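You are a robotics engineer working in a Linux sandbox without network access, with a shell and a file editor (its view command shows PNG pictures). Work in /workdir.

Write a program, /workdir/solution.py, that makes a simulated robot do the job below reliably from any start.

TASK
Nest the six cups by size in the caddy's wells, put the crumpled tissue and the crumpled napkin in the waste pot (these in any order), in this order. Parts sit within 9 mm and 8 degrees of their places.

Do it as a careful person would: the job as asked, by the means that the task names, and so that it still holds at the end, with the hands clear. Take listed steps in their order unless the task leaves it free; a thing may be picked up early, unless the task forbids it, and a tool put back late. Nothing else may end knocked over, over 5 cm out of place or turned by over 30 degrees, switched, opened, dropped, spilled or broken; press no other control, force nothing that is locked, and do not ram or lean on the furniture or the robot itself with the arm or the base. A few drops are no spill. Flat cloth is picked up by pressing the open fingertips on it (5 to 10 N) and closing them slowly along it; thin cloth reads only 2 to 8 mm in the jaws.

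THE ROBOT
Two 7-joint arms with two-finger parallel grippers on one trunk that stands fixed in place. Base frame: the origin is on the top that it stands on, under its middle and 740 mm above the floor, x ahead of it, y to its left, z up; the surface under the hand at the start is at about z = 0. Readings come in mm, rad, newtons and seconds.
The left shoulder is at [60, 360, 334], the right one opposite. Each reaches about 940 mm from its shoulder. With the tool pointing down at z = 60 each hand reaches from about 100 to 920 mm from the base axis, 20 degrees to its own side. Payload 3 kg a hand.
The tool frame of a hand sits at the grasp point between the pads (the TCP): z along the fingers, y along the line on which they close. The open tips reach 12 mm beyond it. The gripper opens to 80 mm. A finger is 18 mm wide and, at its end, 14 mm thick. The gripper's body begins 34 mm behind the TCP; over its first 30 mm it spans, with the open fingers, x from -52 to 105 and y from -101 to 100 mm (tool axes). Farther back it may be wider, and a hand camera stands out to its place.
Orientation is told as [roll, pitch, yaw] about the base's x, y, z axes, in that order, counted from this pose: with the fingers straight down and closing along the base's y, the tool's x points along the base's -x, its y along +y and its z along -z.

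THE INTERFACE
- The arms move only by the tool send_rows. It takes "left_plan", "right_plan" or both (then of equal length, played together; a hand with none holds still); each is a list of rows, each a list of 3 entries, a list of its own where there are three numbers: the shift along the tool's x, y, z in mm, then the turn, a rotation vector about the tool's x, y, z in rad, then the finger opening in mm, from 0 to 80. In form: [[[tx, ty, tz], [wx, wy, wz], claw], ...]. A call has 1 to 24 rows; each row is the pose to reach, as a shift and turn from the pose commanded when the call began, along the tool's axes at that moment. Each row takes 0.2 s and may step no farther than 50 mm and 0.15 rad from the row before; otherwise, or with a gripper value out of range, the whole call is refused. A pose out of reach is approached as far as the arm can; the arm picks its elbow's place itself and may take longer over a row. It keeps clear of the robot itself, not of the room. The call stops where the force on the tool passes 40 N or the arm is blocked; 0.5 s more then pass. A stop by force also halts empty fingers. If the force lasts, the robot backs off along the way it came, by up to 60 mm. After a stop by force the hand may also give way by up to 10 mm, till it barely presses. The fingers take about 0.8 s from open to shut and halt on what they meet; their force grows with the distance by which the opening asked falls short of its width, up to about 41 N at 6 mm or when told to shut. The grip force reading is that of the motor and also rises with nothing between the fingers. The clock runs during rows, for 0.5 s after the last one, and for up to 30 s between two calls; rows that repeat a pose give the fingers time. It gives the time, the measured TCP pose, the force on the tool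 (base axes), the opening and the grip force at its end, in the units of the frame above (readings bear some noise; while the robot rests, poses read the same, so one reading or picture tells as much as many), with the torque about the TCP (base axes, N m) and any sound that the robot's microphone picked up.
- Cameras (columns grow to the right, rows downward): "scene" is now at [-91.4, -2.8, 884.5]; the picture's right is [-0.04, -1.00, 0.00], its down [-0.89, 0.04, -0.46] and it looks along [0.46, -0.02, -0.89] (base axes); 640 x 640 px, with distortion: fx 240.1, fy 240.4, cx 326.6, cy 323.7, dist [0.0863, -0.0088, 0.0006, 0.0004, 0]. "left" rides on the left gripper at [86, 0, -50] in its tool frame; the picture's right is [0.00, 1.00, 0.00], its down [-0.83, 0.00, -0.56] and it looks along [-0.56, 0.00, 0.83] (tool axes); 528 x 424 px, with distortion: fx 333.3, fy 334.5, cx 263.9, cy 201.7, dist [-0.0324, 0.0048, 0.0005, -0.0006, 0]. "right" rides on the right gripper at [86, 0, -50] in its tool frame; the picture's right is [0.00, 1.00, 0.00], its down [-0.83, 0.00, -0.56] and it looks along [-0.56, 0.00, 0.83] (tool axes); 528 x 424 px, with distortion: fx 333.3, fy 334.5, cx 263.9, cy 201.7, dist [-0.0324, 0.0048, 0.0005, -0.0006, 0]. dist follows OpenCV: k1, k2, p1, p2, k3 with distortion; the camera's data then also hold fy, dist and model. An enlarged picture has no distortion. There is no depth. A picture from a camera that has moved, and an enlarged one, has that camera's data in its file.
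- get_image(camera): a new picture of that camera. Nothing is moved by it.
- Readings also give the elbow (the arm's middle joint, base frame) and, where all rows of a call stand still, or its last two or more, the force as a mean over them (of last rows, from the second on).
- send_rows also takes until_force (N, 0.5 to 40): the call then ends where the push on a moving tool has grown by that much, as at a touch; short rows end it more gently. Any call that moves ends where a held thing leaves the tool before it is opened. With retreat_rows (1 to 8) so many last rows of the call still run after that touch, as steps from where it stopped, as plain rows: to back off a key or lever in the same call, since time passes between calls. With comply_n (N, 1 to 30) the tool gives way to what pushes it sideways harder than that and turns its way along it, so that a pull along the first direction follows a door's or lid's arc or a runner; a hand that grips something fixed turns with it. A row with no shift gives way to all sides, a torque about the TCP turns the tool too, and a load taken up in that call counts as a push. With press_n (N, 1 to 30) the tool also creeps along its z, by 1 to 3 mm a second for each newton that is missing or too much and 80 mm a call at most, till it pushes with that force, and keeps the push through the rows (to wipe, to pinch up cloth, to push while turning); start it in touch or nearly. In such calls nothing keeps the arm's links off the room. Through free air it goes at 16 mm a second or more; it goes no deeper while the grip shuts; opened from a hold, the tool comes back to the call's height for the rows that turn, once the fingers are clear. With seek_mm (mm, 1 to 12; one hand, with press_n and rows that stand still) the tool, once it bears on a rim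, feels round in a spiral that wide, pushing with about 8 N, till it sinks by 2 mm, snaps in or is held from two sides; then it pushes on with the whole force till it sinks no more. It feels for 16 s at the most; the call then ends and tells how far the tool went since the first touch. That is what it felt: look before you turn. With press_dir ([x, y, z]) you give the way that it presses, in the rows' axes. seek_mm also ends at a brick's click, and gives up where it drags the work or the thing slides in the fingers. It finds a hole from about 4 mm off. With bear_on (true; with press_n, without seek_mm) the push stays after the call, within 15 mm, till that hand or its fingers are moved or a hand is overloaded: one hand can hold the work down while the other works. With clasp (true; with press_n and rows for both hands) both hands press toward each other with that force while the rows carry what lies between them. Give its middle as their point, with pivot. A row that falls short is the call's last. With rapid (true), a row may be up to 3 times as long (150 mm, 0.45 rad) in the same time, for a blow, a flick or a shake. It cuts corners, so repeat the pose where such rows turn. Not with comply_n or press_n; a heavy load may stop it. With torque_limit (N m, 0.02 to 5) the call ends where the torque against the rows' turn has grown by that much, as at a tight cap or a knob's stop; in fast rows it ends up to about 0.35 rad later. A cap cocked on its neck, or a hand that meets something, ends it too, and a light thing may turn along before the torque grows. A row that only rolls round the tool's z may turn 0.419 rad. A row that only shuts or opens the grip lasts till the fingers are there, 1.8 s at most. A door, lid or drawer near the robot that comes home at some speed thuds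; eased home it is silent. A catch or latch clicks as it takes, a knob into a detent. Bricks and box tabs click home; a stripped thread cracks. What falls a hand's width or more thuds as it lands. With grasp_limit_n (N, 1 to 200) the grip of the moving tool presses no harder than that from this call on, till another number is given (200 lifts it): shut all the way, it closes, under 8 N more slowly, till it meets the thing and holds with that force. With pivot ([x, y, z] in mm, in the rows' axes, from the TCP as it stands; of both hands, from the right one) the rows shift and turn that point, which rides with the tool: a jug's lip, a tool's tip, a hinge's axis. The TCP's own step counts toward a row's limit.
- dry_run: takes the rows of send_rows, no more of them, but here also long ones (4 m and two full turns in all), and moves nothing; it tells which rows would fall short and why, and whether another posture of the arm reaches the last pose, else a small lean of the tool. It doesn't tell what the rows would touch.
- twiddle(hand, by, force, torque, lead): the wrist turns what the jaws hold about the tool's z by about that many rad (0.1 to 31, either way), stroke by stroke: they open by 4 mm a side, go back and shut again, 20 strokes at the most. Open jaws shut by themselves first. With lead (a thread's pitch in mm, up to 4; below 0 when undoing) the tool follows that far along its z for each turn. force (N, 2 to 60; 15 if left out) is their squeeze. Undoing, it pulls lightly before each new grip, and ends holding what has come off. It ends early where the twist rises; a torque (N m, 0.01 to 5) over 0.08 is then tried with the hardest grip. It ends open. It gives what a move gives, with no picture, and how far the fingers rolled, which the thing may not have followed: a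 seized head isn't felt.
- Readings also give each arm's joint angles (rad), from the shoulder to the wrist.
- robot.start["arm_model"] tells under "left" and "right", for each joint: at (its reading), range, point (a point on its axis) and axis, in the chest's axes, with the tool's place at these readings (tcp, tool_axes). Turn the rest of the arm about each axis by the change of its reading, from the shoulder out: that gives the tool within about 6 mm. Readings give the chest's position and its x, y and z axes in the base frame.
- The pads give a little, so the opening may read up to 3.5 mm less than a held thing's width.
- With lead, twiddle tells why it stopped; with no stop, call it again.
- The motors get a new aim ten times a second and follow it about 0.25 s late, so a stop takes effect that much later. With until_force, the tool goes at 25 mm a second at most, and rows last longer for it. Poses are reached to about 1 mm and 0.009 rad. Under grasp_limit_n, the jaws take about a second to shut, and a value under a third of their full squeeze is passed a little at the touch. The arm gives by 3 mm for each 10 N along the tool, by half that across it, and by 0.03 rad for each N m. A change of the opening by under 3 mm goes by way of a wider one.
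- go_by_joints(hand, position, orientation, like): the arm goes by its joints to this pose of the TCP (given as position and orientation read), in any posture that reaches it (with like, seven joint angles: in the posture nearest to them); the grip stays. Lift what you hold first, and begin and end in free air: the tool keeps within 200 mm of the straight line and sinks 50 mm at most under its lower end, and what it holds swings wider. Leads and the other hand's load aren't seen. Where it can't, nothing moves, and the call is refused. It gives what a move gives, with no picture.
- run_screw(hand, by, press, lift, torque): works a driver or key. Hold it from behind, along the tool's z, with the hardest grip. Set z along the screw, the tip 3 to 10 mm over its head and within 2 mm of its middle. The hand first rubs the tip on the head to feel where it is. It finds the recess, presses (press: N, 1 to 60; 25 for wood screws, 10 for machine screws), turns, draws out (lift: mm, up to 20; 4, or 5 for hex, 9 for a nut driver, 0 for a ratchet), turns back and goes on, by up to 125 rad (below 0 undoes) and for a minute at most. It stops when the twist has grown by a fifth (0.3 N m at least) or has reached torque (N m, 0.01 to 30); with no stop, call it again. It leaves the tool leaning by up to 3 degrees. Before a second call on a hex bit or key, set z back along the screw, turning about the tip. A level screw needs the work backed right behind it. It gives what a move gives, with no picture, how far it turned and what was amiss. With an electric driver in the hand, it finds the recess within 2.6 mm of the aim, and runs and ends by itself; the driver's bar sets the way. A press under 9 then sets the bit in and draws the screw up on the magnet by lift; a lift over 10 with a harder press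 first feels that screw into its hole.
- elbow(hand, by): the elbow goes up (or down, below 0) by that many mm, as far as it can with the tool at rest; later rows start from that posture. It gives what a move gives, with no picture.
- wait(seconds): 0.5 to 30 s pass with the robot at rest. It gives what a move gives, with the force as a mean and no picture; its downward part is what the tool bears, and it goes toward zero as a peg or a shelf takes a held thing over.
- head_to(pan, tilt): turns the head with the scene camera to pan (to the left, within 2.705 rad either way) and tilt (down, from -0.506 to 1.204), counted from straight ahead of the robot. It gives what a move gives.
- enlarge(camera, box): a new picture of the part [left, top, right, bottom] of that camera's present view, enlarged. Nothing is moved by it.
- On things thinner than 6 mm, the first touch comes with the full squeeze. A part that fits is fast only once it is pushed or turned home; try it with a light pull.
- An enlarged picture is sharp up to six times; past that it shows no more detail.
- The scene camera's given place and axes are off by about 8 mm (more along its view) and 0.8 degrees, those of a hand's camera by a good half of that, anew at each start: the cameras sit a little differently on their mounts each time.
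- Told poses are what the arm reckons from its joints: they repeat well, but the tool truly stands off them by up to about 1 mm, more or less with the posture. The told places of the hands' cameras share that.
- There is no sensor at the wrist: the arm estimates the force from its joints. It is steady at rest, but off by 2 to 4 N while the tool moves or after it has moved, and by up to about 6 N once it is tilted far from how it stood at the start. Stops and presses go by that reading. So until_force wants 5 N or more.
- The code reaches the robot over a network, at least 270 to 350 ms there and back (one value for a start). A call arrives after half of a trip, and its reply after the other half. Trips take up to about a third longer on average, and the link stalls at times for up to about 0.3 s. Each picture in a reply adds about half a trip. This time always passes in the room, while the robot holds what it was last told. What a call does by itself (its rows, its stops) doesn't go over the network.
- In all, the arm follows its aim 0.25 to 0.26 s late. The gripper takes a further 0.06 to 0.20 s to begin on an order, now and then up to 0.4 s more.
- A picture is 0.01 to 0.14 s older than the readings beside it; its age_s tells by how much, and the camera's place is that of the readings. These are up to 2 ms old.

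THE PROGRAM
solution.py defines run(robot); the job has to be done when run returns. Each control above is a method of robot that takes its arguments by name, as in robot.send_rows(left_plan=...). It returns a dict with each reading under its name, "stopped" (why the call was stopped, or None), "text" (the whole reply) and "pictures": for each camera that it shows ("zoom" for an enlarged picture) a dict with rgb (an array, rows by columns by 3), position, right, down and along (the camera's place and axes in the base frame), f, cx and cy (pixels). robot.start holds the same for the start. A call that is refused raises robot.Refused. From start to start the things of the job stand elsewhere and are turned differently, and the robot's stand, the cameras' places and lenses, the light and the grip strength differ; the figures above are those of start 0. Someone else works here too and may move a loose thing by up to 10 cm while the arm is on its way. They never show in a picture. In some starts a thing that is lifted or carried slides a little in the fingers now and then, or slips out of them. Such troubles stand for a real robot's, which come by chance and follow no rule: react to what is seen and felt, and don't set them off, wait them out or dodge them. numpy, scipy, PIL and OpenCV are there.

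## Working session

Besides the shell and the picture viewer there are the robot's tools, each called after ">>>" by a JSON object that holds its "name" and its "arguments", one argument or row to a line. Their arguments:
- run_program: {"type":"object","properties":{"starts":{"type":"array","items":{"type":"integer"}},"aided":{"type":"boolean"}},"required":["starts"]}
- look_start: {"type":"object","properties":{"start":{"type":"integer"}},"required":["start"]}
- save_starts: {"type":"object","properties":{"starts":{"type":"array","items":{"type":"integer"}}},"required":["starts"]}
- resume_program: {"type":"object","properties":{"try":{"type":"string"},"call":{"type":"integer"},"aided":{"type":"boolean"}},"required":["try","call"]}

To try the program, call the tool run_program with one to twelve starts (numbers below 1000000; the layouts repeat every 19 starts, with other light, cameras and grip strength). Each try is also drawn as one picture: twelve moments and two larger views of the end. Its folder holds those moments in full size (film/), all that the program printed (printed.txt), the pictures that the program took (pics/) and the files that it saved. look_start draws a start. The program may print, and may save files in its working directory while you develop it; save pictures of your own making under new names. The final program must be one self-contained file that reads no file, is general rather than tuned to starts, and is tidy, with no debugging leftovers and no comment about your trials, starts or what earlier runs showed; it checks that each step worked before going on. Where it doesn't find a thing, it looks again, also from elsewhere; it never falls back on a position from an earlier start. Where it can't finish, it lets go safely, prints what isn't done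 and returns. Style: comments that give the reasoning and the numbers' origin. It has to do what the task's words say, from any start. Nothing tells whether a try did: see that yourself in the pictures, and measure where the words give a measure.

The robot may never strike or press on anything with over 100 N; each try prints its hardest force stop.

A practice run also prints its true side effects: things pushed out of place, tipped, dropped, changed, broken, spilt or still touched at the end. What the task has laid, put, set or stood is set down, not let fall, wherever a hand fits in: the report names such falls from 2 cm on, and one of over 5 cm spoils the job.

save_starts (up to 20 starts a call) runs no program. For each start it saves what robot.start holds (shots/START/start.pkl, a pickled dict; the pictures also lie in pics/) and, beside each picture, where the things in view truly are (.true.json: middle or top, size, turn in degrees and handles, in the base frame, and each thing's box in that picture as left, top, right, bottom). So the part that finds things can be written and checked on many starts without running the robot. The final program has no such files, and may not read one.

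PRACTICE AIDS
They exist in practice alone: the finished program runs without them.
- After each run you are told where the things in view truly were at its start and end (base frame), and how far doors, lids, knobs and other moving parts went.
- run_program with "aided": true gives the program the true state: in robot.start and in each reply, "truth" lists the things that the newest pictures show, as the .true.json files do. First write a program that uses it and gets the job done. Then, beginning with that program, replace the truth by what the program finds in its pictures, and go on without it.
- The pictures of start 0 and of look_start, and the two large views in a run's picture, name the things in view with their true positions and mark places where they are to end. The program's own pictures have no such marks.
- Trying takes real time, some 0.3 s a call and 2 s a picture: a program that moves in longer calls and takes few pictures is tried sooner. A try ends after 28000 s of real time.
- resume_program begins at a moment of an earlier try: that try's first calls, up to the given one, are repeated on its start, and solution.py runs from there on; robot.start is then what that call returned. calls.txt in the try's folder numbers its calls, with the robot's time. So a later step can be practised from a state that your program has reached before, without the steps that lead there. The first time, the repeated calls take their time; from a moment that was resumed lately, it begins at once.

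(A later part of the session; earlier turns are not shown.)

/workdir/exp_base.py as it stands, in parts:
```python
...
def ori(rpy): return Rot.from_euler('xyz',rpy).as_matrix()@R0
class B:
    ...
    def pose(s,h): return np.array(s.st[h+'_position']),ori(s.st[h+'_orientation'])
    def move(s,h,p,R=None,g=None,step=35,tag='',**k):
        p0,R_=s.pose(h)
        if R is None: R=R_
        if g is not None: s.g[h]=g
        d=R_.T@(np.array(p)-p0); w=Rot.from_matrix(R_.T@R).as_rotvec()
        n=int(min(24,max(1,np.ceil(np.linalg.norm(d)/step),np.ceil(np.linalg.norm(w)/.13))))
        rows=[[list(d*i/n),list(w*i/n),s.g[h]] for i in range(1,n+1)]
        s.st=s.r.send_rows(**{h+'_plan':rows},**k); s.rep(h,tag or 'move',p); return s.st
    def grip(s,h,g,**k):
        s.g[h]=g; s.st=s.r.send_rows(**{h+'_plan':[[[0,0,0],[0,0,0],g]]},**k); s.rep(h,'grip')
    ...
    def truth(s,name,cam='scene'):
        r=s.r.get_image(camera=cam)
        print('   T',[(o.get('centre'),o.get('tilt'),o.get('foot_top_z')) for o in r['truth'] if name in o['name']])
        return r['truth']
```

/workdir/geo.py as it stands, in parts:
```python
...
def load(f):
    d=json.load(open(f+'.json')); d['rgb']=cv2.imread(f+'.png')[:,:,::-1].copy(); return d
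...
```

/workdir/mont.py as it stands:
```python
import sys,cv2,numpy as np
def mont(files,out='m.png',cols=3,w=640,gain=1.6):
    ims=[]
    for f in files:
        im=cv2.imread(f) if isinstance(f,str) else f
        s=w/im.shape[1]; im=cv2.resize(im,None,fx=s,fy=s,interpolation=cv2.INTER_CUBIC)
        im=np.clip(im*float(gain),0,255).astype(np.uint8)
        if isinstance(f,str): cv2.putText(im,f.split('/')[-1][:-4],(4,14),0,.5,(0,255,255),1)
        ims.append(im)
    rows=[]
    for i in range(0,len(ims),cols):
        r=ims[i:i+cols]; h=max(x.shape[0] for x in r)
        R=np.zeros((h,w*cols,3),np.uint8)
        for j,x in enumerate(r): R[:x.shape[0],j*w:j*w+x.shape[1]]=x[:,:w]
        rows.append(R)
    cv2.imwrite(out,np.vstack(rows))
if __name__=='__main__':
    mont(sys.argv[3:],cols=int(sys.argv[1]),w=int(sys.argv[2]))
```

```bash
cd /workdir; cat runs/004_start9/printed.txt | awk '/^move/ && !/stopped|heard/ {print $1,$3,$4,$5,$6,"gap",$(NF-1),$NF; next} {print}' | sed -e 's/\.0\b//g' | cut -c1-200
```

```text
move 2.7 [499.9, 450.7, 350.1] gap 80.1 0.1
move 4.3 [499.6, -400.3, 349.9] gap 80.1 0.1
move 7.7 [599.9, 18.1, 248] gap 0 25.1
   T [([246, -251, 34], 0, [0, 68]), ([599, 18, 34], 0, [0, 68]), ([395, -7, 34], 0, [0, 68])]
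move 9.9 [599.3, 18.3, 110.2] gap 0 24.7
move 11.3 [602.1, 20.1, 70.7] gap 0 24.6
grip right 17.2 [602, 19.8, 70.5]  [-0.002, -0.007, 0.007] F [-0.3, 0.7, -1.9] gap 23.5 0.3  
grip right 18.2 [602, 19.8, 70.5]  [-0.002, -0.007, 0.007] F [-0.4, 0.8, -1.9] gap 23.5 0.1  
   T [([246, -251, 34], 0, [0, 68]), ([599, 19, 35], 1, [0, 69]), ([395, -7, 34], 0, [0, 68])]
move 20.6 [599.6, 16.7, 229.9] gap 23.5 0.1
   T [([246, -251, 34], 0, [0, 68]), ([596, 16, 194], 1, [160, 229]), ([395, -7, 34], 0, [0, 68])]
move 24.3 [227, -37.9, 229.1] gap 23.6 0.1
move 25.9 [226.6, -38.6, 115.9] gap 23.6 0.1
   T [([246, -251, 34], 0, [0, 68]), ([223, -40, 80], 1, [45, 114]), ([395, -7, 34], 0, [0, 68])]
move right 28.7 [228.2, -38.7, 90.4] [ 1.2  0.3 18.4] [0.002, -0.011, -0.004] F [0.7, 0.5, -3.9] gap 23.5 0.2 stopped in row 4 (right hand): the force on the tool changed by as muc 
   T [([246, -251, 34], 0, [0, 68]), ([225, -39, 54], 1, [20, 89]), ([395, -7, 34], 0, [0, 68])]
grip right 30.6 [226.7, -39.3, 90.3]  [0.002, -0.002, -0.002] F [0.3, 0.3, -3.3] gap 0 28  
move 32.3 [227.9, -38.3, 229.9] gap 0 28
   T [([246, -251, 34], 0, [0, 68]), ([227, -40, 48], 0, [14, 82]), ([395, -7, 34], 0, [0, 68])]
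move 36.4 [502.4, -399.4, 348.7] gap 0 28.5
move 40.2 [394.2, -7.1, 249.9] gap 0 27.9
   T [([246, -251, 34], 0, [0, 68]), ([227, -40, 48], 0, [14, 82]), ([395, -7, 34], 0, [0, 68])]
move 42.4 [395.1, -7.1, 110.4] gap 0 27.9
move 44 [398.2, -5.3, 64.2] gap 0 28.6
grip left 49.8 [398.2, -5.1, 64.2]  [0.002, 0, -0.007] F [-0.9, 0.6, 0.4] gap 22.8 0  
grip left 50.9 [398.2, -5.1, 64.2]  [0.002, 0, -0.007] F [-1.1, 0.7, 0.5] gap 23 0.1  
   T [([246, -251, 34], 0, [0, 68]), ([227, -40, 48], 0, [14, 82]), ([395, -6, 35], 1, [0, 70])]
move 53.2 [395.1, -5.9, 230.9] gap 23 0
   T [([246, -251, 34], 0, [0, 68]), ([227, -40, 48], 0, [14, 82]), ([393, -6, 201], 2, [166, 236])]
move 55.6 [226.8, -39.3, 228.7] gap 23 0
move 57 [226.9, -39.4, 135.5] gap 23 0.1
   T [([246, -251, 34], 0, [0, 68]), ([227, -40, 48], 0, [14, 82]), ([224, -39, 106], 2, [71, 141])]
move left 60.4 [227.8, -39, 94] [ 0.8  0.  22. ] [0, 0, 0.002] F [-1.2, 0.9, 0.8] gap 23 0 stopped in row 6 (left hand): the force on the tool changed by as much 
   T [([246, -251, 34], 0, [0, 68]), ([226, -39, 48], 0, [14, 82]), ([225, -39, 65], 1, [30, 100])]
grip left 62.5 [227.3, -38.8, 94]  [0, 0, 0.002] F [-1.4, 0.9, 0.3] gap 0 25.7  
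move 64.2 [226.1, -38.8, 229.9] gap 0 25.8
   T [([246, -251, 34], 0, [0, 68]), ([228, -40, 48], 0, [14, 82]), ([228, -40, 60], 0, [26, 94])]
move 68.9 [500.1, 449.8, 352.5] gap 0 25.6
move 74.4 [246.9, -250.7, 243.6] gap 0 25.4
   T [([246, -251, 34], 0, [0, 68]), ([228, -40, 48], 0, [14, 82]), ([228, -40, 60], 0, [26, 94])]
move 76.5 [246.1, -251.8, 110.4] gap 0 25.5
move 78.1 [249.1, -248.3, 58.4] gap 0 25.4
grip left 79.4 [249.7, -248.8, 59.6]  [0, -0.003, -1.576] F [-2.4, 1.4, 1.1] gap 17.9 0.2 stopped in row 1 (left hand): the force on the tool passed its limit a 
grip left 85.2 [249.4, -248.9, 60.5]  [0, -0.002, -1.576] F [-1.6, 0.8, 2.1] gap 19 0  
   T [([250, -250, 34], 0, [0, 68]), ([228, -40, 48], 0, [14, 82]), ([228, -40, 60], 0, [26, 94])]
move 87.9 [245.6, -250.9, 228.6] gap 19.6 0.1
   T [([246, -251, 202], 0, [168, 236]), ([228, -40, 48], 0, [14, 82]), ([228, -40, 60], 0, [26, 94])]
move 91.9 [227.9, -38.4, 230.2] gap 19.9 0.1
move 93.3 [226.5, -39.2, 154.8] gap 20.1 0
   T [([227, -39, 128], 0, [94, 162]), ([228, -40, 48], 0, [14, 82]), ([228, -40, 60], 0, [26, 94])]
move left 97.4 [226.6, -39.4, 95.8] [-0.4 -0.4 25.8] [0.002, 0, -0.003] F [-1.9, 0.8, 2] gap 20.2 0 stopped in row 8 (left hand): the force on the tool changed by as much 
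   T [([227, -39, 69], 0, [34, 103]), ([227, -39, 48], 0, [14, 82]), ([227, -39, 59], 0, [25, 94])]
grip left 99.2 [226.6, -38.2, 96]  [0.002, 0, -0.002] F [-2.1, 0.7, 1.2] gap 0 26.2  
move 100.8 [227.3, -39, 229.5] gap 0 25.7
   T [([227, -39, 69], 0, [35, 103]), ([227, -39, 48], 0, [14, 82]), ([227, -39, 59], 0, [25, 93])]
move 105.6 [499.3, 450.3, 349.7] gap 0 25.8
move 108.4 [516.4, 264.5, 280.4] gap 20.1 0
   T [([331, 190, 78], 0, [0, 155]), ([516, 264, 78], 0, [0, 155]), ([417, -206, 78], 0, [0, 155])]
move 110.3 [517.4, 264.3, 190.4] gap 20.1 0.1
move 112.5 [517.7, 264.2, 156.8] gap 20.1 0
grip left 118.4 [517.8, 264.4, 156.6]  [-0.007, 0, -0.005] F [-1.3, 0.7, 0.7] gap 55.8 0  
grip left 119.4 [517.8, 264.4, 156.6]  [-0.007, -0.002, -0.005] F [-1.4, 0.7, 0.8] gap 55.8 0  
   T [([331, 190, 78], 0, [0, 155]), ([516, 264, 78], 0, [0, 155]), ([417, -206, 78], 0, [0, 155])]
move 122.2 [516.1, 263.6, 380] gap 55.8 0
   T [([331, 190, 78], 0, [0, 155]), ([514, 264, 301], 0, [223, 379]), ([417, -206, 78], 0, [0, 155])]
move 125.7 [232.1, 39.9, 381.1] gap 55.9 0
move 127.5 [233, 39.8, 214.6] gap 55.9 0.1
   T [([331, 190, 78], 0, [0, 155]), ([230, 40, 136], 0, [58, 214]), ([417, -206, 78], 0, [0, 155])]
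move left 131 [233.1, 39.6, 170.7] [ 0.6 -0.2  8.7] [0.002, 0, -0.002] F [-1.2, 1.5, 0.3] gap 55.8 0 stopped in row 6 (left hand): the force on the tool changed by as much 
   T [([331, 190, 78], 0, [0, 155]), ([231, 40, 92], 0, [14, 170]), ([417, -206, 78], 0, [0, 155])]
grip left 133 [232.6, 39.7, 170.9]  [0.002, -0.002, -0.002] F [-1.5, 1.2, -0.3] gap 19.7 0.1  
move 134.6 [232.2, 40.7, 300] gap 19.7 0
   T [([331, 190, 78], 0, [0, 155]), ([232, 40, 92], 0, [14, 169]), ([417, -206, 78], 0, [0, 155])]
move 139 [501.8, 449.5, 350.4] gap 19.7 0.1
move 141.8 [329.2, 191.2, 278.7] gap 19.7 0.1
   T [([331, 190, 78], 0, [0, 155]), ([232, 40, 92], 0, [14, 169]), ([417, -206, 78], 0, [0, 155])]
move 143.9 [330.8, 189.4, 190.2] gap 19.7 0.1
move 145.4 [334.6, 192.1, 151.2] gap 19.7 0.1
grip left 151.2 [334.5, 192.1, 151.3]  [0, 0.002, 0.003] F [-1.5, 1.4, 1.5] gap 54.6 0  
grip left 152.3 [334.5, 192.1, 151.3]  [0, 0.002, 0.003] F [-1.5, 1.3, 1.3] gap 54.6 0  
   T [([331, 191, 78], 1, [0, 156]), ([232, 40, 92], 0, [14, 169]), ([417, -206, 78], 0, [0, 155])]
move 155 [330, 190.1, 380] gap 54.6 0.1
   T [([327, 189, 307], 1, [228, 385]), ([232, 40, 92], 0, [14, 169]), ([417, -206, 78], 0, [0, 155])]
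move 157.6 [232.6, 38.5, 379.6] gap 54.6 0
move 158.6 [233.7, 39.7, 349.4] gap 54.6 0.1
   T [([231, 39, 277], 1, [198, 355]), ([232, 40, 92], 0, [14, 169]), ([417, -206, 78], 0, [0, 155])]
move left 167.1 [232, 40.2, 181.8] [-0.5  0.4 20.8] [0.002, 0.004, -0.004] F [-1.8, 0.7, -0.3] gap 54.6 0 stopped in row 18 (left hand): the force on the tool changed by as muc 
   T [([230, 39, 109], 1, [30, 188]), ([231, 39, 92], 1, [14, 171]), ([417, -206, 78], 0, [0, 155])]
grip left 169.2 [232, 39.9, 182]  [-0.005, 0.003, 0.005] F [-2, 0.9, 0.4] gap 19.6 0.1  
move 170.9 [232.3, 39.6, 300.5] gap 19.6 0.1
   T [([232, 40, 105], 0, [28, 183]), ([232, 40, 92], 0, [14, 169]), ([417, -206, 78], 0, [0, 155])]
move 175.2 [500.6, 449.9, 350.1] gap 19.6 0.1
move 177.5 [416.3, -206.1, 280.1] gap 20.1 0
   T [([232, 40, 105], 0, [28, 183]), ([232, 40, 92], 0, [14, 169]), ([417, -206, 78], 0, [0, 155])]
move 179.6 [418.2, -206.2, 189.7] gap 20.1 0.1
move 181.3 [419.1, -203.2, 142.8] gap 20.1 0
grip right 187.1 [419.5, -203.3, 144.4]  [0, 0, 0] F [1.4, 1.3, 2] gap 46.4 0.1  
grip right 188.2 [419.5, -203.3, 144.5]  [0, 0, 0] F [1.4, 1.4, 2] gap 46.6 0  
   T [([232, 40, 105], 0, [28, 183]), ([232, 40, 92], 0, [14, 169]), ([418, -205, 78], 1, [-1, 156])]
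move 190.9 [416.8, -206.3, 379] gap 48.8 0.1
   T [([232, 40, 105], 0, [28, 183]), ([232, 40, 92], 0, [14, 169]), ([416, -206, 310], 0, [232, 388])]
move 194.1 [232.3, 41.2, 378.9] gap 49 0.1
move 195.1 [233.5, 39.4, 349.8] gap 49.1 0.1
   T [([232, 40, 105], 0, [28, 183]), ([232, 40, 92], 0, [14, 169]), ([233, 40, 281], 0, [203, 359])]
move right 203.3 [232.6, 39.4, 187.4] [ 0.1 -0.4 29.4] [-0.002, 0.002, 0.002] F [1.1, 1.2, -0.3] gap 49.8 0 stopped in row 18 (right hand): the force on the tool changed by as mu 
   T [([232, 39, 105], 0, [27, 183]), ([232, 39, 92], 0, [14, 169]), ([232, 39, 118], 0, [40, 196])]
grip right 205.4 [232.6, 39.5, 187.3]  [-0.002, -0.003, 0] F [1.6, 1.3, -1.6] gap 20.1 0  
move 207.1 [232, 39.4, 299.7] gap 20.1 0
   T [([232, 39, 105], 0, [27, 182]), ([232, 39, 92], 0, [14, 169]), ([232, 39, 118], 0, [41, 196])]
move 211.6 [499.8, -400.4, 348.2] gap 20.1 0.1
```

```bash
cd /workdir; cat exp_base.py > solution.py; cat >> solution.py <<'EOF'
def run(robot):
    b=B(robot); T=robot.get_image(camera='scene')['truth']
    b.st=robot.wait(seconds=.5)
    def near(T,name,p):
        o=min([o for o in T if name in o['name']],key=lambda o:np.hypot(o['centre'][0]-p[0],o['centre'][1]-p[1])); return np.array(o['centre'][:2])
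    cad=[o for o in T if 'caddy' in o['name']][0]; yaw=np.radians(cad['yaw']); u=np.array([np.cos(yaw),np.sin(yaw)]); c=np.array(cad['centre'][:2])
    P=c+81*u
    def dry(h,p,R):
        p0,R_=b.pose(h); d=R_.T@(np.array(p)-p0); w=Rot.from_matrix(R_.T@R).as_rotvec()
        r=robot.dry_run(**{h+'_plan':[[list(d/2),list(w/2),20],[list(d),list(w),20]]}); print('DRY',p,{k:v for k,v in r.items() if k not in('truth','pictures')})
    dry('right',[300,-200,100],ori([0,0,0])); dry('right',[232,-232,68],ori([0,0,0])); dry('right',[106,141,155],ori([0,0,1.4])); dry('left',[464,-359,155],ori([0,0,-1])); dry('left',[60,30,155],ori([0,0,-1]))
    # right camera looks level along +y at the left hand
    a=np.array([0,1.,0]); dn=np.array([0,0,1.]); rt=np.cross(dn,a)
    Rc=np.array([[0,1,0],[-.8276,0,-.5613],[-.5613,0,.8276]]).T
    R=np.array([rt,dn,a]).T@Rc.T
    b.move('right',[480,-250,380],ori([0,0,1.57])); b.move('right',np.array([520,-200,380])-R@[86,0,-50],R)
    for y in (0,-1.5708):
        b.move('left',[520,250,330],ori([0,0,y]),g=30)
        robot.enlarge(camera='right',box=[144,60,384,300])
        robot.enlarge(camera='right',box=[214,120,314,220])
    robot.get_image(camera='right')
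    b.move('left',[500,450,350],ori([0,0,0]))
    b.move('right',[480,-250,380],ori([0,0,1.57])); b.move('right',[500,-400,350],ori([0,0,0]))
    for i,(h,name,p,du,z) in enumerate([('right','tissue',(378,-348),14,16),('left','napkin',(366,322),0,16)]):
        b.move(h,[*p,150],ori([0,0,0]),g=70); p=near(b.truth(name,h),name,p); b.move(h,[*p,60]); b.truth(name,h); b.move(h,[*p,z],step=15)
        b.grip(h,0,grasp_limit_n=12); b.truth(name,h)
        b.move(h,[*p,270]); b.truth(name,h)
        R=ori([0,0,yaw+np.pi]) if h=='right' else ori([0,0,yaw])
        q=P+u*du
        if h=='left': b.move(h,[350,0,290],ori([0,0,-1]))
        b.move(h,[*q,270],R); b.move(h,[*q,130],R); b.truth(name,h)
        b.move(h,[*q,30],R,until_force=6,step=10); b.truth('crumpled',h)
        b.grip(h,b.st[h+'_finger_gap']+8); b.truth('crumpled',h)
        b.move(h,[*q,270],R); b.truth('crumpled',h)
        b.move(h,[500,450 if h=='left' else -400,350],ori([0,0,0]))
    robot.enlarge(camera='scene',box=[290,290,390,390])
EOF
```

```text
(no output)
```

>>> {"name": "resume_program", "arguments": {
  "try": "004_start9",
  "call": 111,
  "aided": true
}}

```text
start 9: the program ran to its end; ended at 314 s after 59 calls; force stops 2, the hardest at 40 N; side effects: cup caddy is still touched; picture: runs/005_start9/film.png
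truly, at the start (base frame, mm): cup caddy middle [227.0, -39.0, 35.0], turned -94.0 degrees; small used cup middle [246.0, -251.0, 34.0], turned 82.0 degrees; small used cup middle [599.0, 18.0, 34.0], turned -10.0 degrees; small used cup middle [395.0, -7.0, 34.0], turned -177.0 degrees; large used cup middle [331.0, 190.0, 78.0], turned 168.0 degrees; large used cup middle [516.0, 264.0, 78.0], turned 152.0 degrees; large used cup middle [417.0, -206.0, 78.0], turned -99.0 degrees; crumpled tissue middle [378.0, -348.0, 14.0], turned 72.0 degrees; waste pot top [222.0, -119.0, 14.0], turned -94.0 degrees; crumpled napkin middle [366.0, 322.0, 12.0], turned 118.0 degrees
truly, at the end (base frame, mm): cup caddy middle [504.0, -400.0, 268.0], turned 179.0 degrees; small used cup middle [536.0, -400.0, 281.0], turned 88.0 degrees; large used cup middle [611.0, -403.0, 220.0], turned 87.0 degrees; large used cup middle [598.0, -402.0, 216.0], turned 82.0 degrees; large used cup middle [624.0, -403.0, 224.0], turned 166.0 degrees; waste pot top [449.0, -399.0, 331.0], turned 179.0 degrees; crumpled napkin middle [222.0, -121.0, 12.0], turned 25.0 degrees
0.3 stopped in row 10 (right hand): the force on the tool passed its limit 
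   T [([221.0, -132.0, 33.0], 0, [19.0, 47.0]), ([366.0, 322.0, 12.0], 0, [0.0, 24.0])]
grip right 270.6 [220.3, -132.9, 34.9]  [0.002, -0.007, 1.498] F [1.1, 0.7, -2.3] gap 43.5 0.0  
   T [([221.0, -132.0, 28.0], 0, [14.0, 42.0]), ([366.0, 322.0, 12.0], 0, [0.0, 24.0])]
move right 274.1 [219.6, -134.2, 267.8] [-0.8 -0.4 -2.2] [-0.002, -0.004, 1.501] F [1.6, 1.1, -9.2] gap 43.9 0.1  
   T [([225.0, -160.0, 234.0], 158, [212.0, 255.0]), ([366.0, 322.0, 12.0], 0, [0.0, 24.0])]
move right 277.9 [500.4, -399.9, 351.3] [0.4 0.1 1.3] [-0.005, -0.003, -0.004] F [0.4, 3.0, -10.1] gap 43.9 0.1  
move left 280.4 [365.7, 322.4, 150.2] [-0.3  0.4  0.2] [-0.002, -0.003, 0.002] F [-1.2, 1.0, 0.5] gap 69.5 0.1  
   T [([366.0, 322.0, 12.0], 0, [0.0, 24.0])]
move left 282.5 [366.3, 321.8, 59.9] [ 0.3 -0.2 -0.1] [-0.002, 0.0, 0.002] F [-2.4, -0.1, 0.6] gap 69.5 0.1  
   T [([366.0, 322.0, 12.0], 0, [0.0, 24.0])]
move left 284.4 [366.0, 321.8, 15.9] [ 0.  -0.2 -0.1] [-0.002, -0.002, 0.002] F [0.0, 0.6, 0.8] gap 69.5 0.0  
grip left 288.0 [365.9, 322.0, 15.7]  [0.0, -0.002, 0.002] F [-0.4, 0.8, 1.3] gap 35.4 9.9  
   T [([366.0, 323.0, 12.0], 0, [0.0, 24.0])]
move left 291.0 [365.2, 322.3, 270.1] [-0.8  0.3  0.1] [-0.001, -0.003, 0.002] F [-2.3, 0.7, -0.5] gap 35.2 9.6  
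   T [([366.0, 323.0, 266.0], 0, [254.0, 279.0])]
move left 294.5 [349.8, 0.2, 289.8] [-0.2  0.2 -0.2] [-0.004, 0.002, -1.0] F [-1.5, 1.1, 0.9] gap 35.4 10.5  
move left 296.5 [220.8, -119.7, 269.5] [-0.5  0.1 -0.5] [0.0, 0.005, -1.649] F [-2.0, 0.9, -1.7] gap 35.2 10.1  
move left 298.2 [222.3, -120.4, 129.8] [ 1.  -0.6 -0.2] [0.0, 0.002, -1.637] F [-2.5, 0.9, -0.1] gap 35.2 9.4  
   T [([223.0, -120.0, 126.0], 1, [114.0, 138.0])]
move left 303.5 [221.2, -120.6, 30.6] [-0.1 -0.8  0.6] [0.0, -0.007, -1.635] F [-3.0, 1.1, 0.2] gap 35.2 9.8  
   T [([475.0, -407.0, 316.0], 159, [295.0, 337.0]), ([222.0, -121.0, 27.0], 1, [15.0, 39.0])]
grip left 305.3 [221.1, -120.5, 30.6]  [-0.002, -0.007, -1.637] F [-2.7, 0.8, 0.4] gap 43.2 0.2  
   T [([475.0, -407.0, 316.0], 159, [295.0, 337.0]), ([222.0, -121.0, 12.0], 0, [0.0, 24.0])]
move left 308.0 [220.2, -119.4, 269.7] [-1.1  0.4 -0.3] [0.003, 0.0, -1.637] F [-2.5, 0.3, 0.0] gap 43.2 0.1  
   T [([475.0, -407.0, 316.0], 159, [295.0, 337.0]), ([222.0, -121.0, 12.0], 0, [0.0, 24.0])]
move left 313.2 [503.6, 448.6, 351.4] [ 3.6 -1.4  1.4] [-0.004, 0.002, 0.0] F [-1.8, -0.9, 0.5] gap 43.2 0.0
```

```bash
cd /workdir; head -36 runs/005_start9/printed.txt | cut -c1-700; ls runs/005_start9/pics/*.png | head -12; cd runs/005_start9/pics; python3 /workdir/mont.py 2 800 $(ls *zoom.png | head -4) && mv m.png /workdir; cat $(ls *zoom.json | head -4)
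```

```text
DRY [300, -200, 100] {'stopped': None, 'text': 'every row is in reach', 'every row is in reach': ''}
DRY [232, -232, 68] {'stopped': None, 'text': "right hand would fall short: row 2 (row 2: the arm would meet the robot's body; short by 119.0 mm and 0.0 rad; another posture of the arm reaches the last pose)", 'right hand would fall short': "row 2 (row 2: the arm would meet the robot's body; short by 119.0 mm and 0.0 rad; another posture of the arm reaches the last pose)"}
DRY [106, 141, 155] {'stopped': None, 'text': 'every row is in reach', 'every row is in reach': ''}
DRY [464, -359, 155] {'stopped': None, 'text': 'left hand would fall short: row 2 (row 2: the arm would meet the other arm; short by 104.0 mm and 0.122 rad; no clear posture reaches the last pose from here; it does with the tool turned by [-0.436, -0.279, 0.0] rad about the base axes)', 'left hand would fall short': 'row 2 (row 2: the arm would meet the other arm; short by 104.0 mm and 0.122 rad; no clear posture reaches the last pose from here; it does with the tool turned by [-0.436, -0.279, 0.0] rad about the base axes)'}
DRY [60, 30, 155] {'stopped': None, 'text': "left hand would fall short: row 2 (row 2: the arm would meet the robot's body; short by 64.0 mm and 0.105 rad; no clear posture reaches the last pose from here; it does with the tool turned by [-0.279, 0.436, 0.0] rad about the base axes)", 'left hand would fall short': "row 2 (row 2: the arm would meet the robot's body; short by 64.0 mm and 0.105 rad; no clear posture reaches the last pose from here; it does with the tool turned by [-0.279, 0.436, 0.0] rad about the base axes)"}
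move right 219.1 [479.8, -249.6, 380.0] [-0.2  0.4  0. ] [0.004, -0.004, 1.574] F [1.6, -0.1, -2.0] gap 79.7 0.0  
move right 221.5 [521.8, -111.6, 423.1] [ 1.8 -1.3 -0. ] [-0.002, -0.969, 1.567] F [-0.1, 1.7, -2.6] gap 79.7 0.0  
move left 224.3 [519.9, 250.1, 329.3] [-0.1  0.1 -0.7] [0.0, 0.0, -0.004] F [-2.0, -0.5, 1.3] gap 29.6 0.0  
move left 228.8 [519.7, 250.7, 330.2] [-0.3  0.7  0.2] [-0.002, 0.003, -1.567] F [-1.6, 0.2, -0.9] gap 29.6 0.1  
move left 234.5 [500.0, 449.0, 349.9] [ 0.  -1.  -0.1] [-0.005, -0.002, 0.002] F [-2.1, 0.5, -1.1] gap 29.6 0.0  
move right 236.9 [479.5, -250.1, 379.8] [-0.5 -0.1 -0.2] [0.0, 0.0, 1.571] F [0.6, 1.5, -1.7] gap 79.7 0.0  
move right 240.4 [500.2, -399.1, 350.4] [0.2 0.9 0.4] [0.004, 0.005, -0.004] F [1.4, 0.9, -3.9] gap 79.7 0.1  
move right 242.6 [377.9, -349.2, 148.8] [-0.1 -1.2 -1.2] [0.0, -0.002, 0.005] F [1.1, 1.4, -1.3] gap 69.7 0.1  
   T [([378.0, -348.0, 14.0], 0, [0.0, 28.0])]
move right 244.6 [378.9, -348.6, 59.9] [ 0.9 -0.6 -0.1] [0.0, 0.002, 0.005] F [1.9, 1.2, -0.5] gap 69.7 0.2  
   T [([378.0, -348.0, 14.0], 0, [0.0, 28.0])]
move right 246.5 [377.5, -348.1, 16.2] [-0.5 -0.1  0.2] [0.0, 0.0, 0.007] F [1.5, 0.1, -1.1] gap 69.7 0.0  
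grip right 249.8 [377.4, -348.2, 16.3]  [0.0, 0.0, 0.007] F [1.2, 0.1, -1.1] gap 39.8 9.9  
   T [([378.0, -349.0, 14.0], 0, [0.0, 28.0])]
move right 252.7 [376.8, -347.2, 270.3] [-1.2  0.8  0.3] [0.0, -0.002, 0.007] F [1.7, 2.0, -2.5] gap 39.8 10.3  
   T [([378.0, -348.0, 268.0], 0, [254.0, 281.0])]
move right 256.5 [222.2, -132.8, 268.5] [ 1.8  1.  -1.5] [-0.002, 0.01, 1.503] F [0.7, 2.0, -3.1] gap 39.8 10.3  
move right 258.8 [220.2, -133.8, 129.6] [-0.2 -0.  -0.4] [0.002, -0.005, 1.497] F [0.8, 0.5, -2.7] gap 39.8 10.2  
   T [([221.0, -133.0, 127.0], 0, [114.0, 141.0])]
move right 264.2 [220.4, -132.8, 34.8] [0.  1.  4.8] [0.0, -0.007, 1.498] F [0.7, 1.4, -1.2] gap 39.8 10.3 stopped in row 10 (right hand): the force on the tool passed its limit 
   T [([221.0, -132.0, 33.0], 0, [19.0, 47.0]), ([366.0, 322.0, 12.0], 0, [0.0, 24.0])]
grip right 270.6 [220.3, -132.9, 34.9]  [0.002, -0.007, 1.498] F [1.1, 0.7, -2.3] gap 43.5 0.0  
   T [([221.0, -132.0, 28.0], 0, [14.0, 42.0]), ([366.0, 322.0, 12.0], 0, [0.0, 24.0])]
move right 274.1 [219.6, -134.2, 267.8] [-0.8 -0.4 -2.2] [-0.002, -0.004, 1.501] F [1.6, 1.1, -9.2] gap 43.9 0.1  
   T [([225.0, -160.0, 234.0], 158, [212.0, 255.0]), ([366.0, 322.0, 12.0], 0, [0.0, 24.0])]
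move right 277.9 [500.4, -399.9, 351.3] [0.4 0.1 1.3] [-0.005, -0.003, -0.004] F [0.4, 3.0, -10.1] gap 43.9 0.1  
move left 280.4 [365.7, 322.4, 150.2] [-0.3  0.4  0.2] [-0.002, -0.003, 0.002] F [-1.2, 1.0, 0.5] gap 69.5 0.1  
   T [([366.0, 322.0, 12.0], 0, [0.0, 24.0])]
move left 282.5 [366.3, 321.8, 59.9] [ 0.3 -0.2 -0.1] [-0.002, 0.0, 0.002] F [-2.4, -0.1, 0.6] gap 69.5 0.1  
   T [([366.0, 322.0, 12.0], 0, [0.0, 24.0])]
move left 284.4 [366.0, 321.8, 15.9] [ 0.  -0.2 -0.1] [-0.002, -0.002, 0.002] F [0.0, 0.6, 0.8] gap 69.5 0.0  
runs/005_start9/pics/137_zoom.png
runs/005_start9/pics/138_scene.png
runs/005_start9/pics/149_zoom.png
runs/005_start9/pics/150_zoom.png
runs/005_start9/pics/152_zoom.png
runs/005_start9/pics/153_zoom.png
runs/005_start9/pics/154_right.png
runs/005_start9/pics/160_right.png
runs/005_start9/pics/162_right.png
runs/005_start9/pics/166_right.png
runs/005_start9/pics/168_right.png
runs/005_start9/pics/171_right.png
{"position": [-90.9, -5.6, 885.1], "right": [-0.0812, -0.9967, 0.0], "down": [-0.8795, 0.0716, -0.4704], "along": [0.4689, -0.0382, -0.8824], "f": 1705.4, "cx": 234.7, "cy": 216.5, "age_s": 0.043}{"position": [521.5, -201.0, 380.3], "right": [-1.0, 0.0044, -0.0006], "down": [-0.0006, 0.0047, 1.0], "along": [0.0044, 1.0, -0.0047], "f": 586.8, "cx": 263.5, "cy": 251.2, "age_s": 0.045}{"position": [521.5, -201.0, 380.3], "right": [-1.0, 0.0044, -0.0006], "down": [-0.0006, 0.0047, 1.0], "along": [0.0044, 1.0, -0.0047], "f": 1416.9, "cx": 263.3, "cy": 347.3, "age_s": 0.034}{"position": [521.5, -200.9, 380.3], "right": [-1.0, 0.0043, -0.0005], "down": [-0.0005, 0.0047, 1.0], "along": [0.0043, 1.0, -0.0047], "f": 586.8, "cx": 263.5, "cy": 251.2, "age_s": 0.021}
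```

View /workdir/m.png

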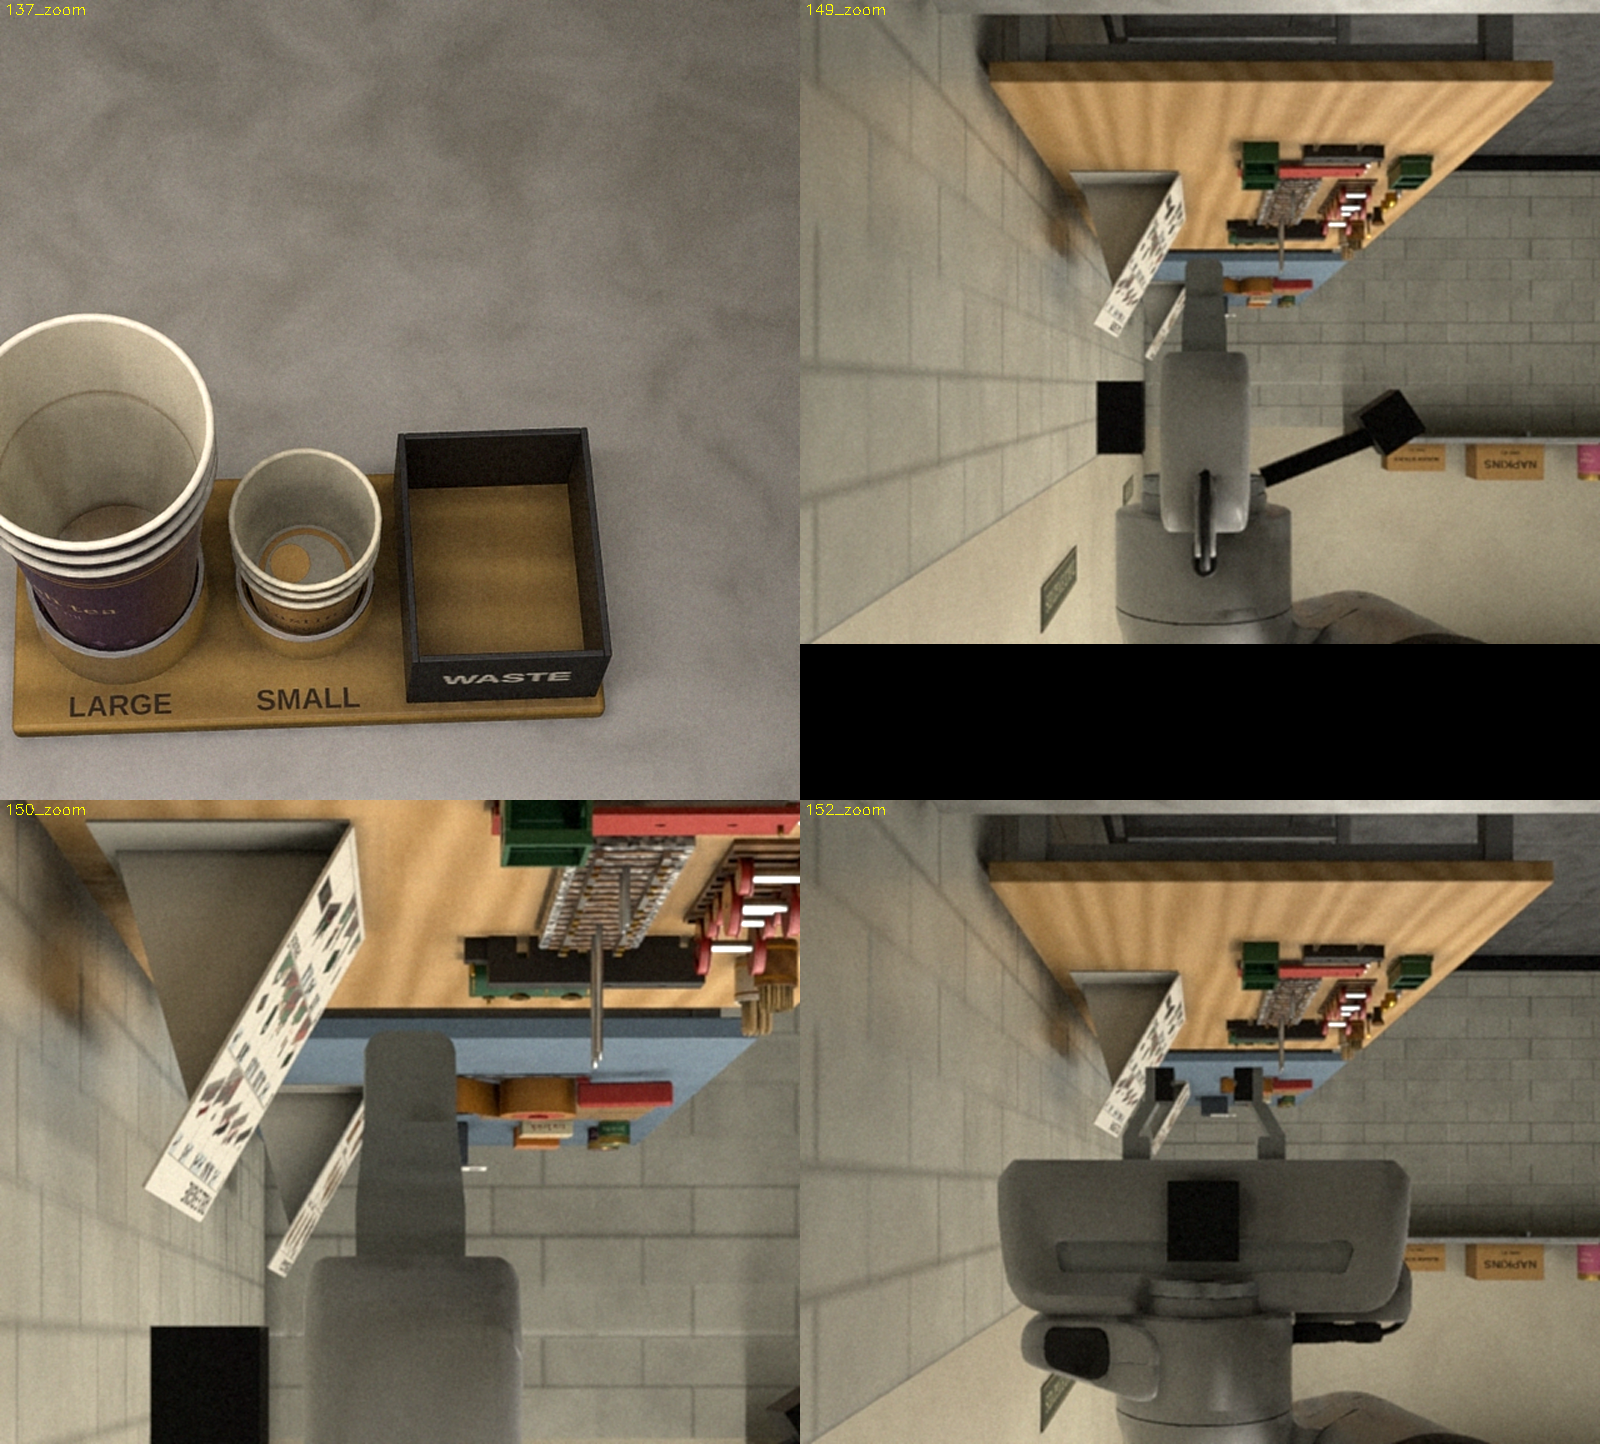

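```bash
mkdir -p /workdir/src; cd /workdir; cat > src/a_head.py <<'EOF'
"""Nest the six cups by size in the caddy's wells, then put the two paper wads in its waste pot.

Each thing is handled in one round: survey the table with the head camera, choose an arm and hand
poses that are clear and in reach, look again with the hand camera from close by, pick, carry, set
down by touch, and check the result in a picture.

A large cup (93 mm) is wider than the jaws (80 mm), and a finger outside a cup would land on the
rim of the cup below it. So cups are held from inside, on the backs of the spread fingers.
The small cups go first, because the large stack would leave the hand no room over the small well.

Lengths are in mm and angles in rad, in the base frame unless noted.
"""
from dataclasses import dataclass, field

import cv2
import numpy as np
from scipy.ndimage import gaussian_filter1d
from scipy.optimize import least_squares
from scipy.spatial.transform import Rotation

EOF
cat > src/d_arm.py <<'EOF'

# ---------------------------------------------------------------------------------------------
# Moving the arms
# ---------------------------------------------------------------------------------------------

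DOWN = np.diag([-1.0, 1.0, -1.0])   # tool axes at orientation [0, 0, 0]
SIDE = {"left": 1.0, "right": -1.0}
WRIST_BACK, WRIST_OFFSET = 207.0, 88.0   # from the arm model: TCP to wrist axis, and its side step


@dataclass
class Pose:
    """A TCP pose: fingers down, turned by yaw (not wrapped, so that the wrist's winding is kept),
    then leaned about a level axis of the base frame."""
    at: np.ndarray
    yaw: float
    lean: np.ndarray = field(default_factory=lambda: np.zeros(3))

    @property
    def axes(self):
        return Rotation.from_rotvec(self.lean).as_matrix() @ turn_z(self.yaw) @ DOWN

    def moved(self, at):
        return Pose(np.array(at, float), self.yaw, self.lean)

    def at_height(self, z):
        return self.moved([self.at[0], self.at[1], z])

    def toward(self, other, share):
        return Pose(self.at + share * (other.at - self.at), self.yaw + share * (other.yaw - self.yaw),
                    self.lean + share * (other.lean - self.lean))


def leaning(heading, angle):
    """The lean that tips the wrist by angle toward the given heading."""
    return angle * np.array([-np.sin(heading), np.cos(heading), 0.0])


class Arm:
    def __init__(self, robot, name):
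        self.robot, self.name, self.side = robot, name, SIDE[name]
        chest = np.array(robot.start["chest position"])
        self.shoulder = chest + robot.start["arm_model"][name]["point"][0]
        self.reply = robot.start
        self.opening = 80.0
        self.aim = Pose(np.zeros(3), 0.0)
        self.aim = self.measured()
        # High and a little outward: out of the head camera's view and of the other arm's way.
        self.rest = Pose(np.array([450.0, self.side * 400.0, 520.0]), 0.0)

    def reading(self, what):
        return np.array(self.reply[f"{self.name}_{what}"])

    @property
    def gap(self):
        return float(self.reading("finger_gap"))

    def measured(self):
        axes = Rotation.from_euler("xyz", self.reading("orientation")).as_matrix()
        axis = np.cross([0, 0, 1.0], axes[:, 2])
        lean = axis * np.arctan2(np.linalg.norm(axis), axes[2, 2]) / max(np.linalg.norm(axis), 1e-9)
        level = Rotation.from_rotvec(-lean).as_matrix() @ axes
        yaw = self.aim.yaw + wrap(np.arctan2(level[1, 0], level[0, 0]) - self.aim.yaw)
        return Pose(self.reading("position"), yaw, lean)

    def bearing(self, at):
        return np.arctan2(at[1] - self.shoulder[1], at[0] - self.shoulder[0])

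    def wound(self, at, yaw):
        """The same yaw, wound into the last joint's range, whose middle is 45 degrees inward."""
        middle = self.bearing(at) - self.side * np.pi / 4
        return middle + wrap(yaw - middle)

    def strain(self, pose):
        """A rough cost of a pose for this arm, infinite where it is plainly out of reach.
        It only ranks candidates; dry_run has the last word."""
        axis = pose.axes[:, 2]
        out = pose.at - WRIST_BACK * axis - self.shoulder
        across = out - (out @ axis) * axis
        span = np.linalg.norm(out - WRIST_OFFSET * across / np.linalg.norm(across))
        twist = abs(pose.yaw - self.bearing(pose.at) + self.side * np.pi / 4)
        # The elbow's range lets shoulder and wrist be 213 to 719 apart; the last joint turns 2.86.
        if not 205 < span < 716 or twist > 2.9:
            return np.inf
        return max(0, 290 - span) / 25 + max(0, span - 640) / 25 + max(0, twist - 1.6) ** 2

    def rows(self, poses):
        axes = self.aim.axes
        return [[(axes.T @ (pose.at - self.aim.at)).tolist(),
                 Rotation.from_matrix(axes.T @ pose.axes).as_rotvec().tolist(), self.opening]
                for pose in poses]

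    def between(self, start, goal, share):
        """A pose on the straight way, pushed outward where that would cut in toward the shoulder."""
        pose = start.toward(goal, share)
        least = min(330.0, *(np.linalg.norm((p.at - self.shoulder)[:2]) for p in (start, goal)))
        out = (pose.at - self.shoulder)[:2]
        pose.at[:2] += out * max(0.0, least / np.linalg.norm(out) - 1)
        return pose

    def can(self, *goals):
        """Whether the arm can follow these poses from where it is."""
        poses, last = [], self.aim
        for goal in goals:
            count = 1 + int(max(np.linalg.norm((goal.at - last.at)[:2]) / 200, abs(goal.yaw - last.yaw) / 1.4))
            poses += [self.between(last, goal, (i + 1) / count) for i in range(count)]
            last = goal
        try:
            reply = self.robot.dry_run(**{f"{self.name}_plan": self.rows(poses)})
        except self.robot.Refused:
            return False
        return "fall short" not in reply["text"]

    def send(self, poses, **options):
        """Play one call's rows. True if the tool got to the last of them."""
        self.reply = self.robot.send_rows(**{f"{self.name}_plan": self.rows(poses)}, **options)
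        self.aim = poses[-1]
        now = self.measured()
        arrived = (not self.reply["stopped"] and np.linalg.norm(now.at - self.aim.at) < 6
                   and abs(now.yaw - self.aim.yaw) + np.linalg.norm(now.lean - self.aim.lean) < 0.06)
        # Rows count from the commanded pose, which is not reported. After a stop it is the measured
        # one; otherwise half of the difference is taken over, so that no offset can build up.
        self.aim = self.aim.toward(now, 0.5) if arrived else now
        return arrived

    def go(self, goal, step=45.0, **options):
        """Move to a pose, easing in and out. True if it got there without a stop."""
        start = self.aim
        turn = abs(goal.yaw - start.yaw) + np.linalg.norm(goal.lean - start.lean)
        way = np.array([self.between(start, goal, share).at for share in np.linspace(0, 1, 21)])
        length = 20 * np.linalg.norm(np.diff(way, axis=0), axis=1).max()
        count = int(max(length / step, turn / 0.135)) + 1   # a row may go 50 mm and 0.15 rad
        shares = np.cumsum([0.4] + [1.0] * count + [0.4] if count > 1 else [1.0])
        poses = [self.between(start, goal, share) for share in shares / shares[-1]]
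        return all(self.send(poses[i:i + 24], **options) for i in range(0, len(poses), 24))

    def fingers(self, opening, **options):
        self.opening = float(np.clip(opening, 0, 80))
        aim = self.aim
        if self.send([aim], **options):
            self.aim = aim

EOF
cat > src/b_tmp.py <<'EOF'
def wrap(angle):
    return (angle + np.pi) % (2 * np.pi) - np.pi
def turn_z(angle):
    c, s = np.cos(angle), np.sin(angle)
    return np.array([[c, -s, 0], [s, c, 0], [0, 0, 1.0]])
EOF
python3 - <<'EOF' > src/lay.py
import json
L=[]
for i in range(19):
    t=json.load(open(f'shots/{i}/pics/000_scene.true.json'))['things']
    L.append([(o['name'].replace('crumpled ','').replace('cup ','').split()[0],*o.get('centre',o.get('top'))[:2],o['yaw']) for o in t])
print('LAY =',L)
EOF
cat src/a_head.py src/b_tmp.py src/d_arm.py src/lay.py > solution.py; cat >> solution.py <<'EOF'
import time
def run(robot):
    A={n:Arm(robot,n) for n in SIDE}
    for a in A.values():
        print(a.go(a.rest), a.reply[a.name+'_joint angles'], a.reply[a.name+'_elbow'])
    robot.get_image(camera='scene')
    Z={'small':66,'large':152,'tissue':20,'napkin':20,'waste':50,'SW':80,'LW':166}
    for i,l in enumerate(LAY):
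        c=[o for o in l if o[0]=='caddy'][0]; y=np.radians(c[3])
        for k,x,yy,_ in [o for o in l if o[0]!='caddy']+[('SW',c[1],c[2],0),('LW',c[1]-79*np.cos(y),c[2]-79*np.sin(y),0)]:
            at=np.array([x,yy,Z[k]],float)
            rr={n:np.hypot(*(at-a.shoulder)[:2]) for n,a in A.items()}
            if any(330<r<650 for r in rr.values()) and x>200: continue
            s=''
            for n,a in A.items():
                s+=f' {n} r={rr[n]:.0f} '
                for rel in (-2.2,-1.4,-.7,0,.8,1.5):
                    p=Pose(at,a.bearing(at)+a.side*rel)
                    if rr[n]<200 or rr[n]>830: continue
                    s+='Y' if a.can(p.at_height(max(250,Z[k]+200)),p) else '.'
                s+=' %.1f'%a.strain(Pose(at,a.bearing(at)))
            print(i,k,round(x),round(yy),s)
EOF
```

```text
(no output)
```

>>> {"name": "run_program", "arguments": {
  "starts": [0],
  "aided": true
}}

```text
start 0: the program ran to its end; ended at 218 s after 591 calls; force stops 0; side effects: none; picture: runs/006_start0/film.png
truly, at the start (base frame, mm): cup caddy middle [268.0, 17.0, 35.0], turned -105.0 degrees; small used cup middle [232.0, -232.0, 34.0], turned 120.0 degrees; small used cup middle [483.0, 203.0, 34.0], turned -9.0 degrees; small used cup middle [417.0, -82.0, 34.0], turned -69.0 degrees; large used cup middle [273.0, 249.0, 78.0], turned 168.0 degrees; large used cup middle [445.0, 329.0, 78.0], turned 38.0 degrees; large used cup middle [427.0, -258.0, 78.0], turned -11.0 degrees; crumpled tissue middle [282.0, -323.0, 14.0], turned 74.0 degrees; waste pot top [247.0, -61.0, 14.0], turned -105.0 degrees; crumpled napkin middle [263.0, 416.0, 12.0], turned -51.0 degrees
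truly, at the end (base frame, mm): cup caddy middle [268.0, 17.0, 35.0], turned -105.0 degrees; small used cup middle [232.0, -232.0, 34.0], turned 120.0 degrees; small used cup middle [483.0, 203.0, 34.0], turned -9.0 degrees; small used cup middle [417.0, -82.0, 34.0], turned -69.0 degrees; large used cup middle [273.0, 249.0, 78.0], turned 168.0 degrees; large used cup middle [445.0, 329.0, 78.0], turned 38.0 degrees; large used cup middle [427.0, -258.0, 78.0], turned -11.0 degrees; crumpled tissue middle [282.0, -323.0, 14.0], turned 74.0 degrees; waste pot top [247.0, -61.0, 14.0], turned -105.0 degrees; crumpled napkin middle [263.0, 416.0, 12.0], turned -51.0 degrees
 -87  left r=449 .YYYYY 0.0 right r=277 .YYYYY inf
5 SW 186 -82  left r=459 .YYYYY 0.0 right r=305 .YYYYY 2.7
6 small 122 -90  left r=454 .YYYYY 0.0 right r=277 .YYYYY inf
6 large 106 141  left r=224 ...... inf right r=503 ..YY.. 0.0
6 large 332 -246  left r=664 .YYYYY 0.0 right r=295 YYYYYY 3.3
6 napkin 314 346  left r=255 ...... inf right r=751 .YYYYY 1.2
7 small 164 -144  left r=514 .YYYYY 0.0 right r=240 ...... inf
7 large 198 239  left r=184  inf right r=615 .YY.Y. 0.0
7 tissue 287 -258  left r=658 .YYYYY 0.0 right r=249 ...... inf
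8 large 229 326  left r=173  inf right r=707 ...... 0.0
8 tissue 258 -335  left r=723 .YY.Y. 0.1 right r=200  inf
8 napkin 360 298  left r=306 YYYYYY 1.9 right r=723 .YYYYY 0.2
9 tissue 378 -348  left r=776 .YYYYY 2.3 right r=318 YYYYYY 1.4
9 napkin 366 322  left r=309 YYYYYY 1.8 right r=748 .YYYYY 1.1
10 small 343 -313  left r=730 .YYYYY 0.2 right r=287 YYYYYY 3.3
10 tissue 211 -308  left r=685 .Y.... 0.0 right r=160  inf
11 small 151 -154  left r=522 .YYY.Y 0.0 right r=225 ...... inf
11 large 355 306  left r=300 YYYYYY 3.1 right r=729 .YYYYY 0.0
11 napkin 344 429  left r=293 YYYYYY 2.4 right r=839  inf
12 small 182 -237  left r=609 .YY... 0.0 right r=174  inf
12 large 195 250  left r=174  inf right r=625 .YY... 0.0
12 large 364 -316  left r=741 .YYYYY 0.5 right r=307 YYYYYY 2.8
12 tissue 232 -329  left r=710 .Y.... 0.0 right r=175  inf
13 large 217 298  left r=169  inf right r=677 .Y.... 0.0
13 tissue 302 -294  left r=697 .YYYYY 0.0 right r=251 ...... inf
14 small 224 -341  left r=720 .Y.... 0.0 right r=165  inf
14 napkin 356 299  left r=302 YYYYYY 2.0 right r=723 .YYYYY 0.1
14 LW 167 -87  left r=459 .YYYYY 0.0 right r=294 .YYYYY 3.2
15 small 189 -162  left r=538 .YYYYY 0.0 right r=237 ...... inf
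15 large 292 288  left r=243 ...... inf right r=689 .YYYYY 0.0
15 tissue 193 -263  left r=637 .YY... 0.0 right r=165  inf
15 napkin 322 447  left r=276 YYYYYY 2.9 right r=849  inf
15 LW 128 13  left r=353 .YYYYY 0.9 right r=380 .YYYYY 0.0
16 small 223 -368  left r=746 ...... 0.8 right r=163  inf
16 tissue 342 -318  left r=734 .YYYYY 0.6 right r=285 YYYYYY 2.6
16 napkin 278 326  left r=221 ...... inf right r=720 .YYYYY 0.0
17 small 264 -269  left r=661 .YYYYY 0.0 right r=224 ...... inf
17 large 143 216  left r=166  inf right r=582 ...... 0.0
18 large 631 -39  left r=697 YYYYYY 0.0 right r=655 YYYYYY 0.0
18 tissue 316 -350  left r=755 .YYYYY 1.4 right r=256 ...... inf
18 napkin 276 315  left r=221 ...... inf right r=709 .YYYYY 0.0
```

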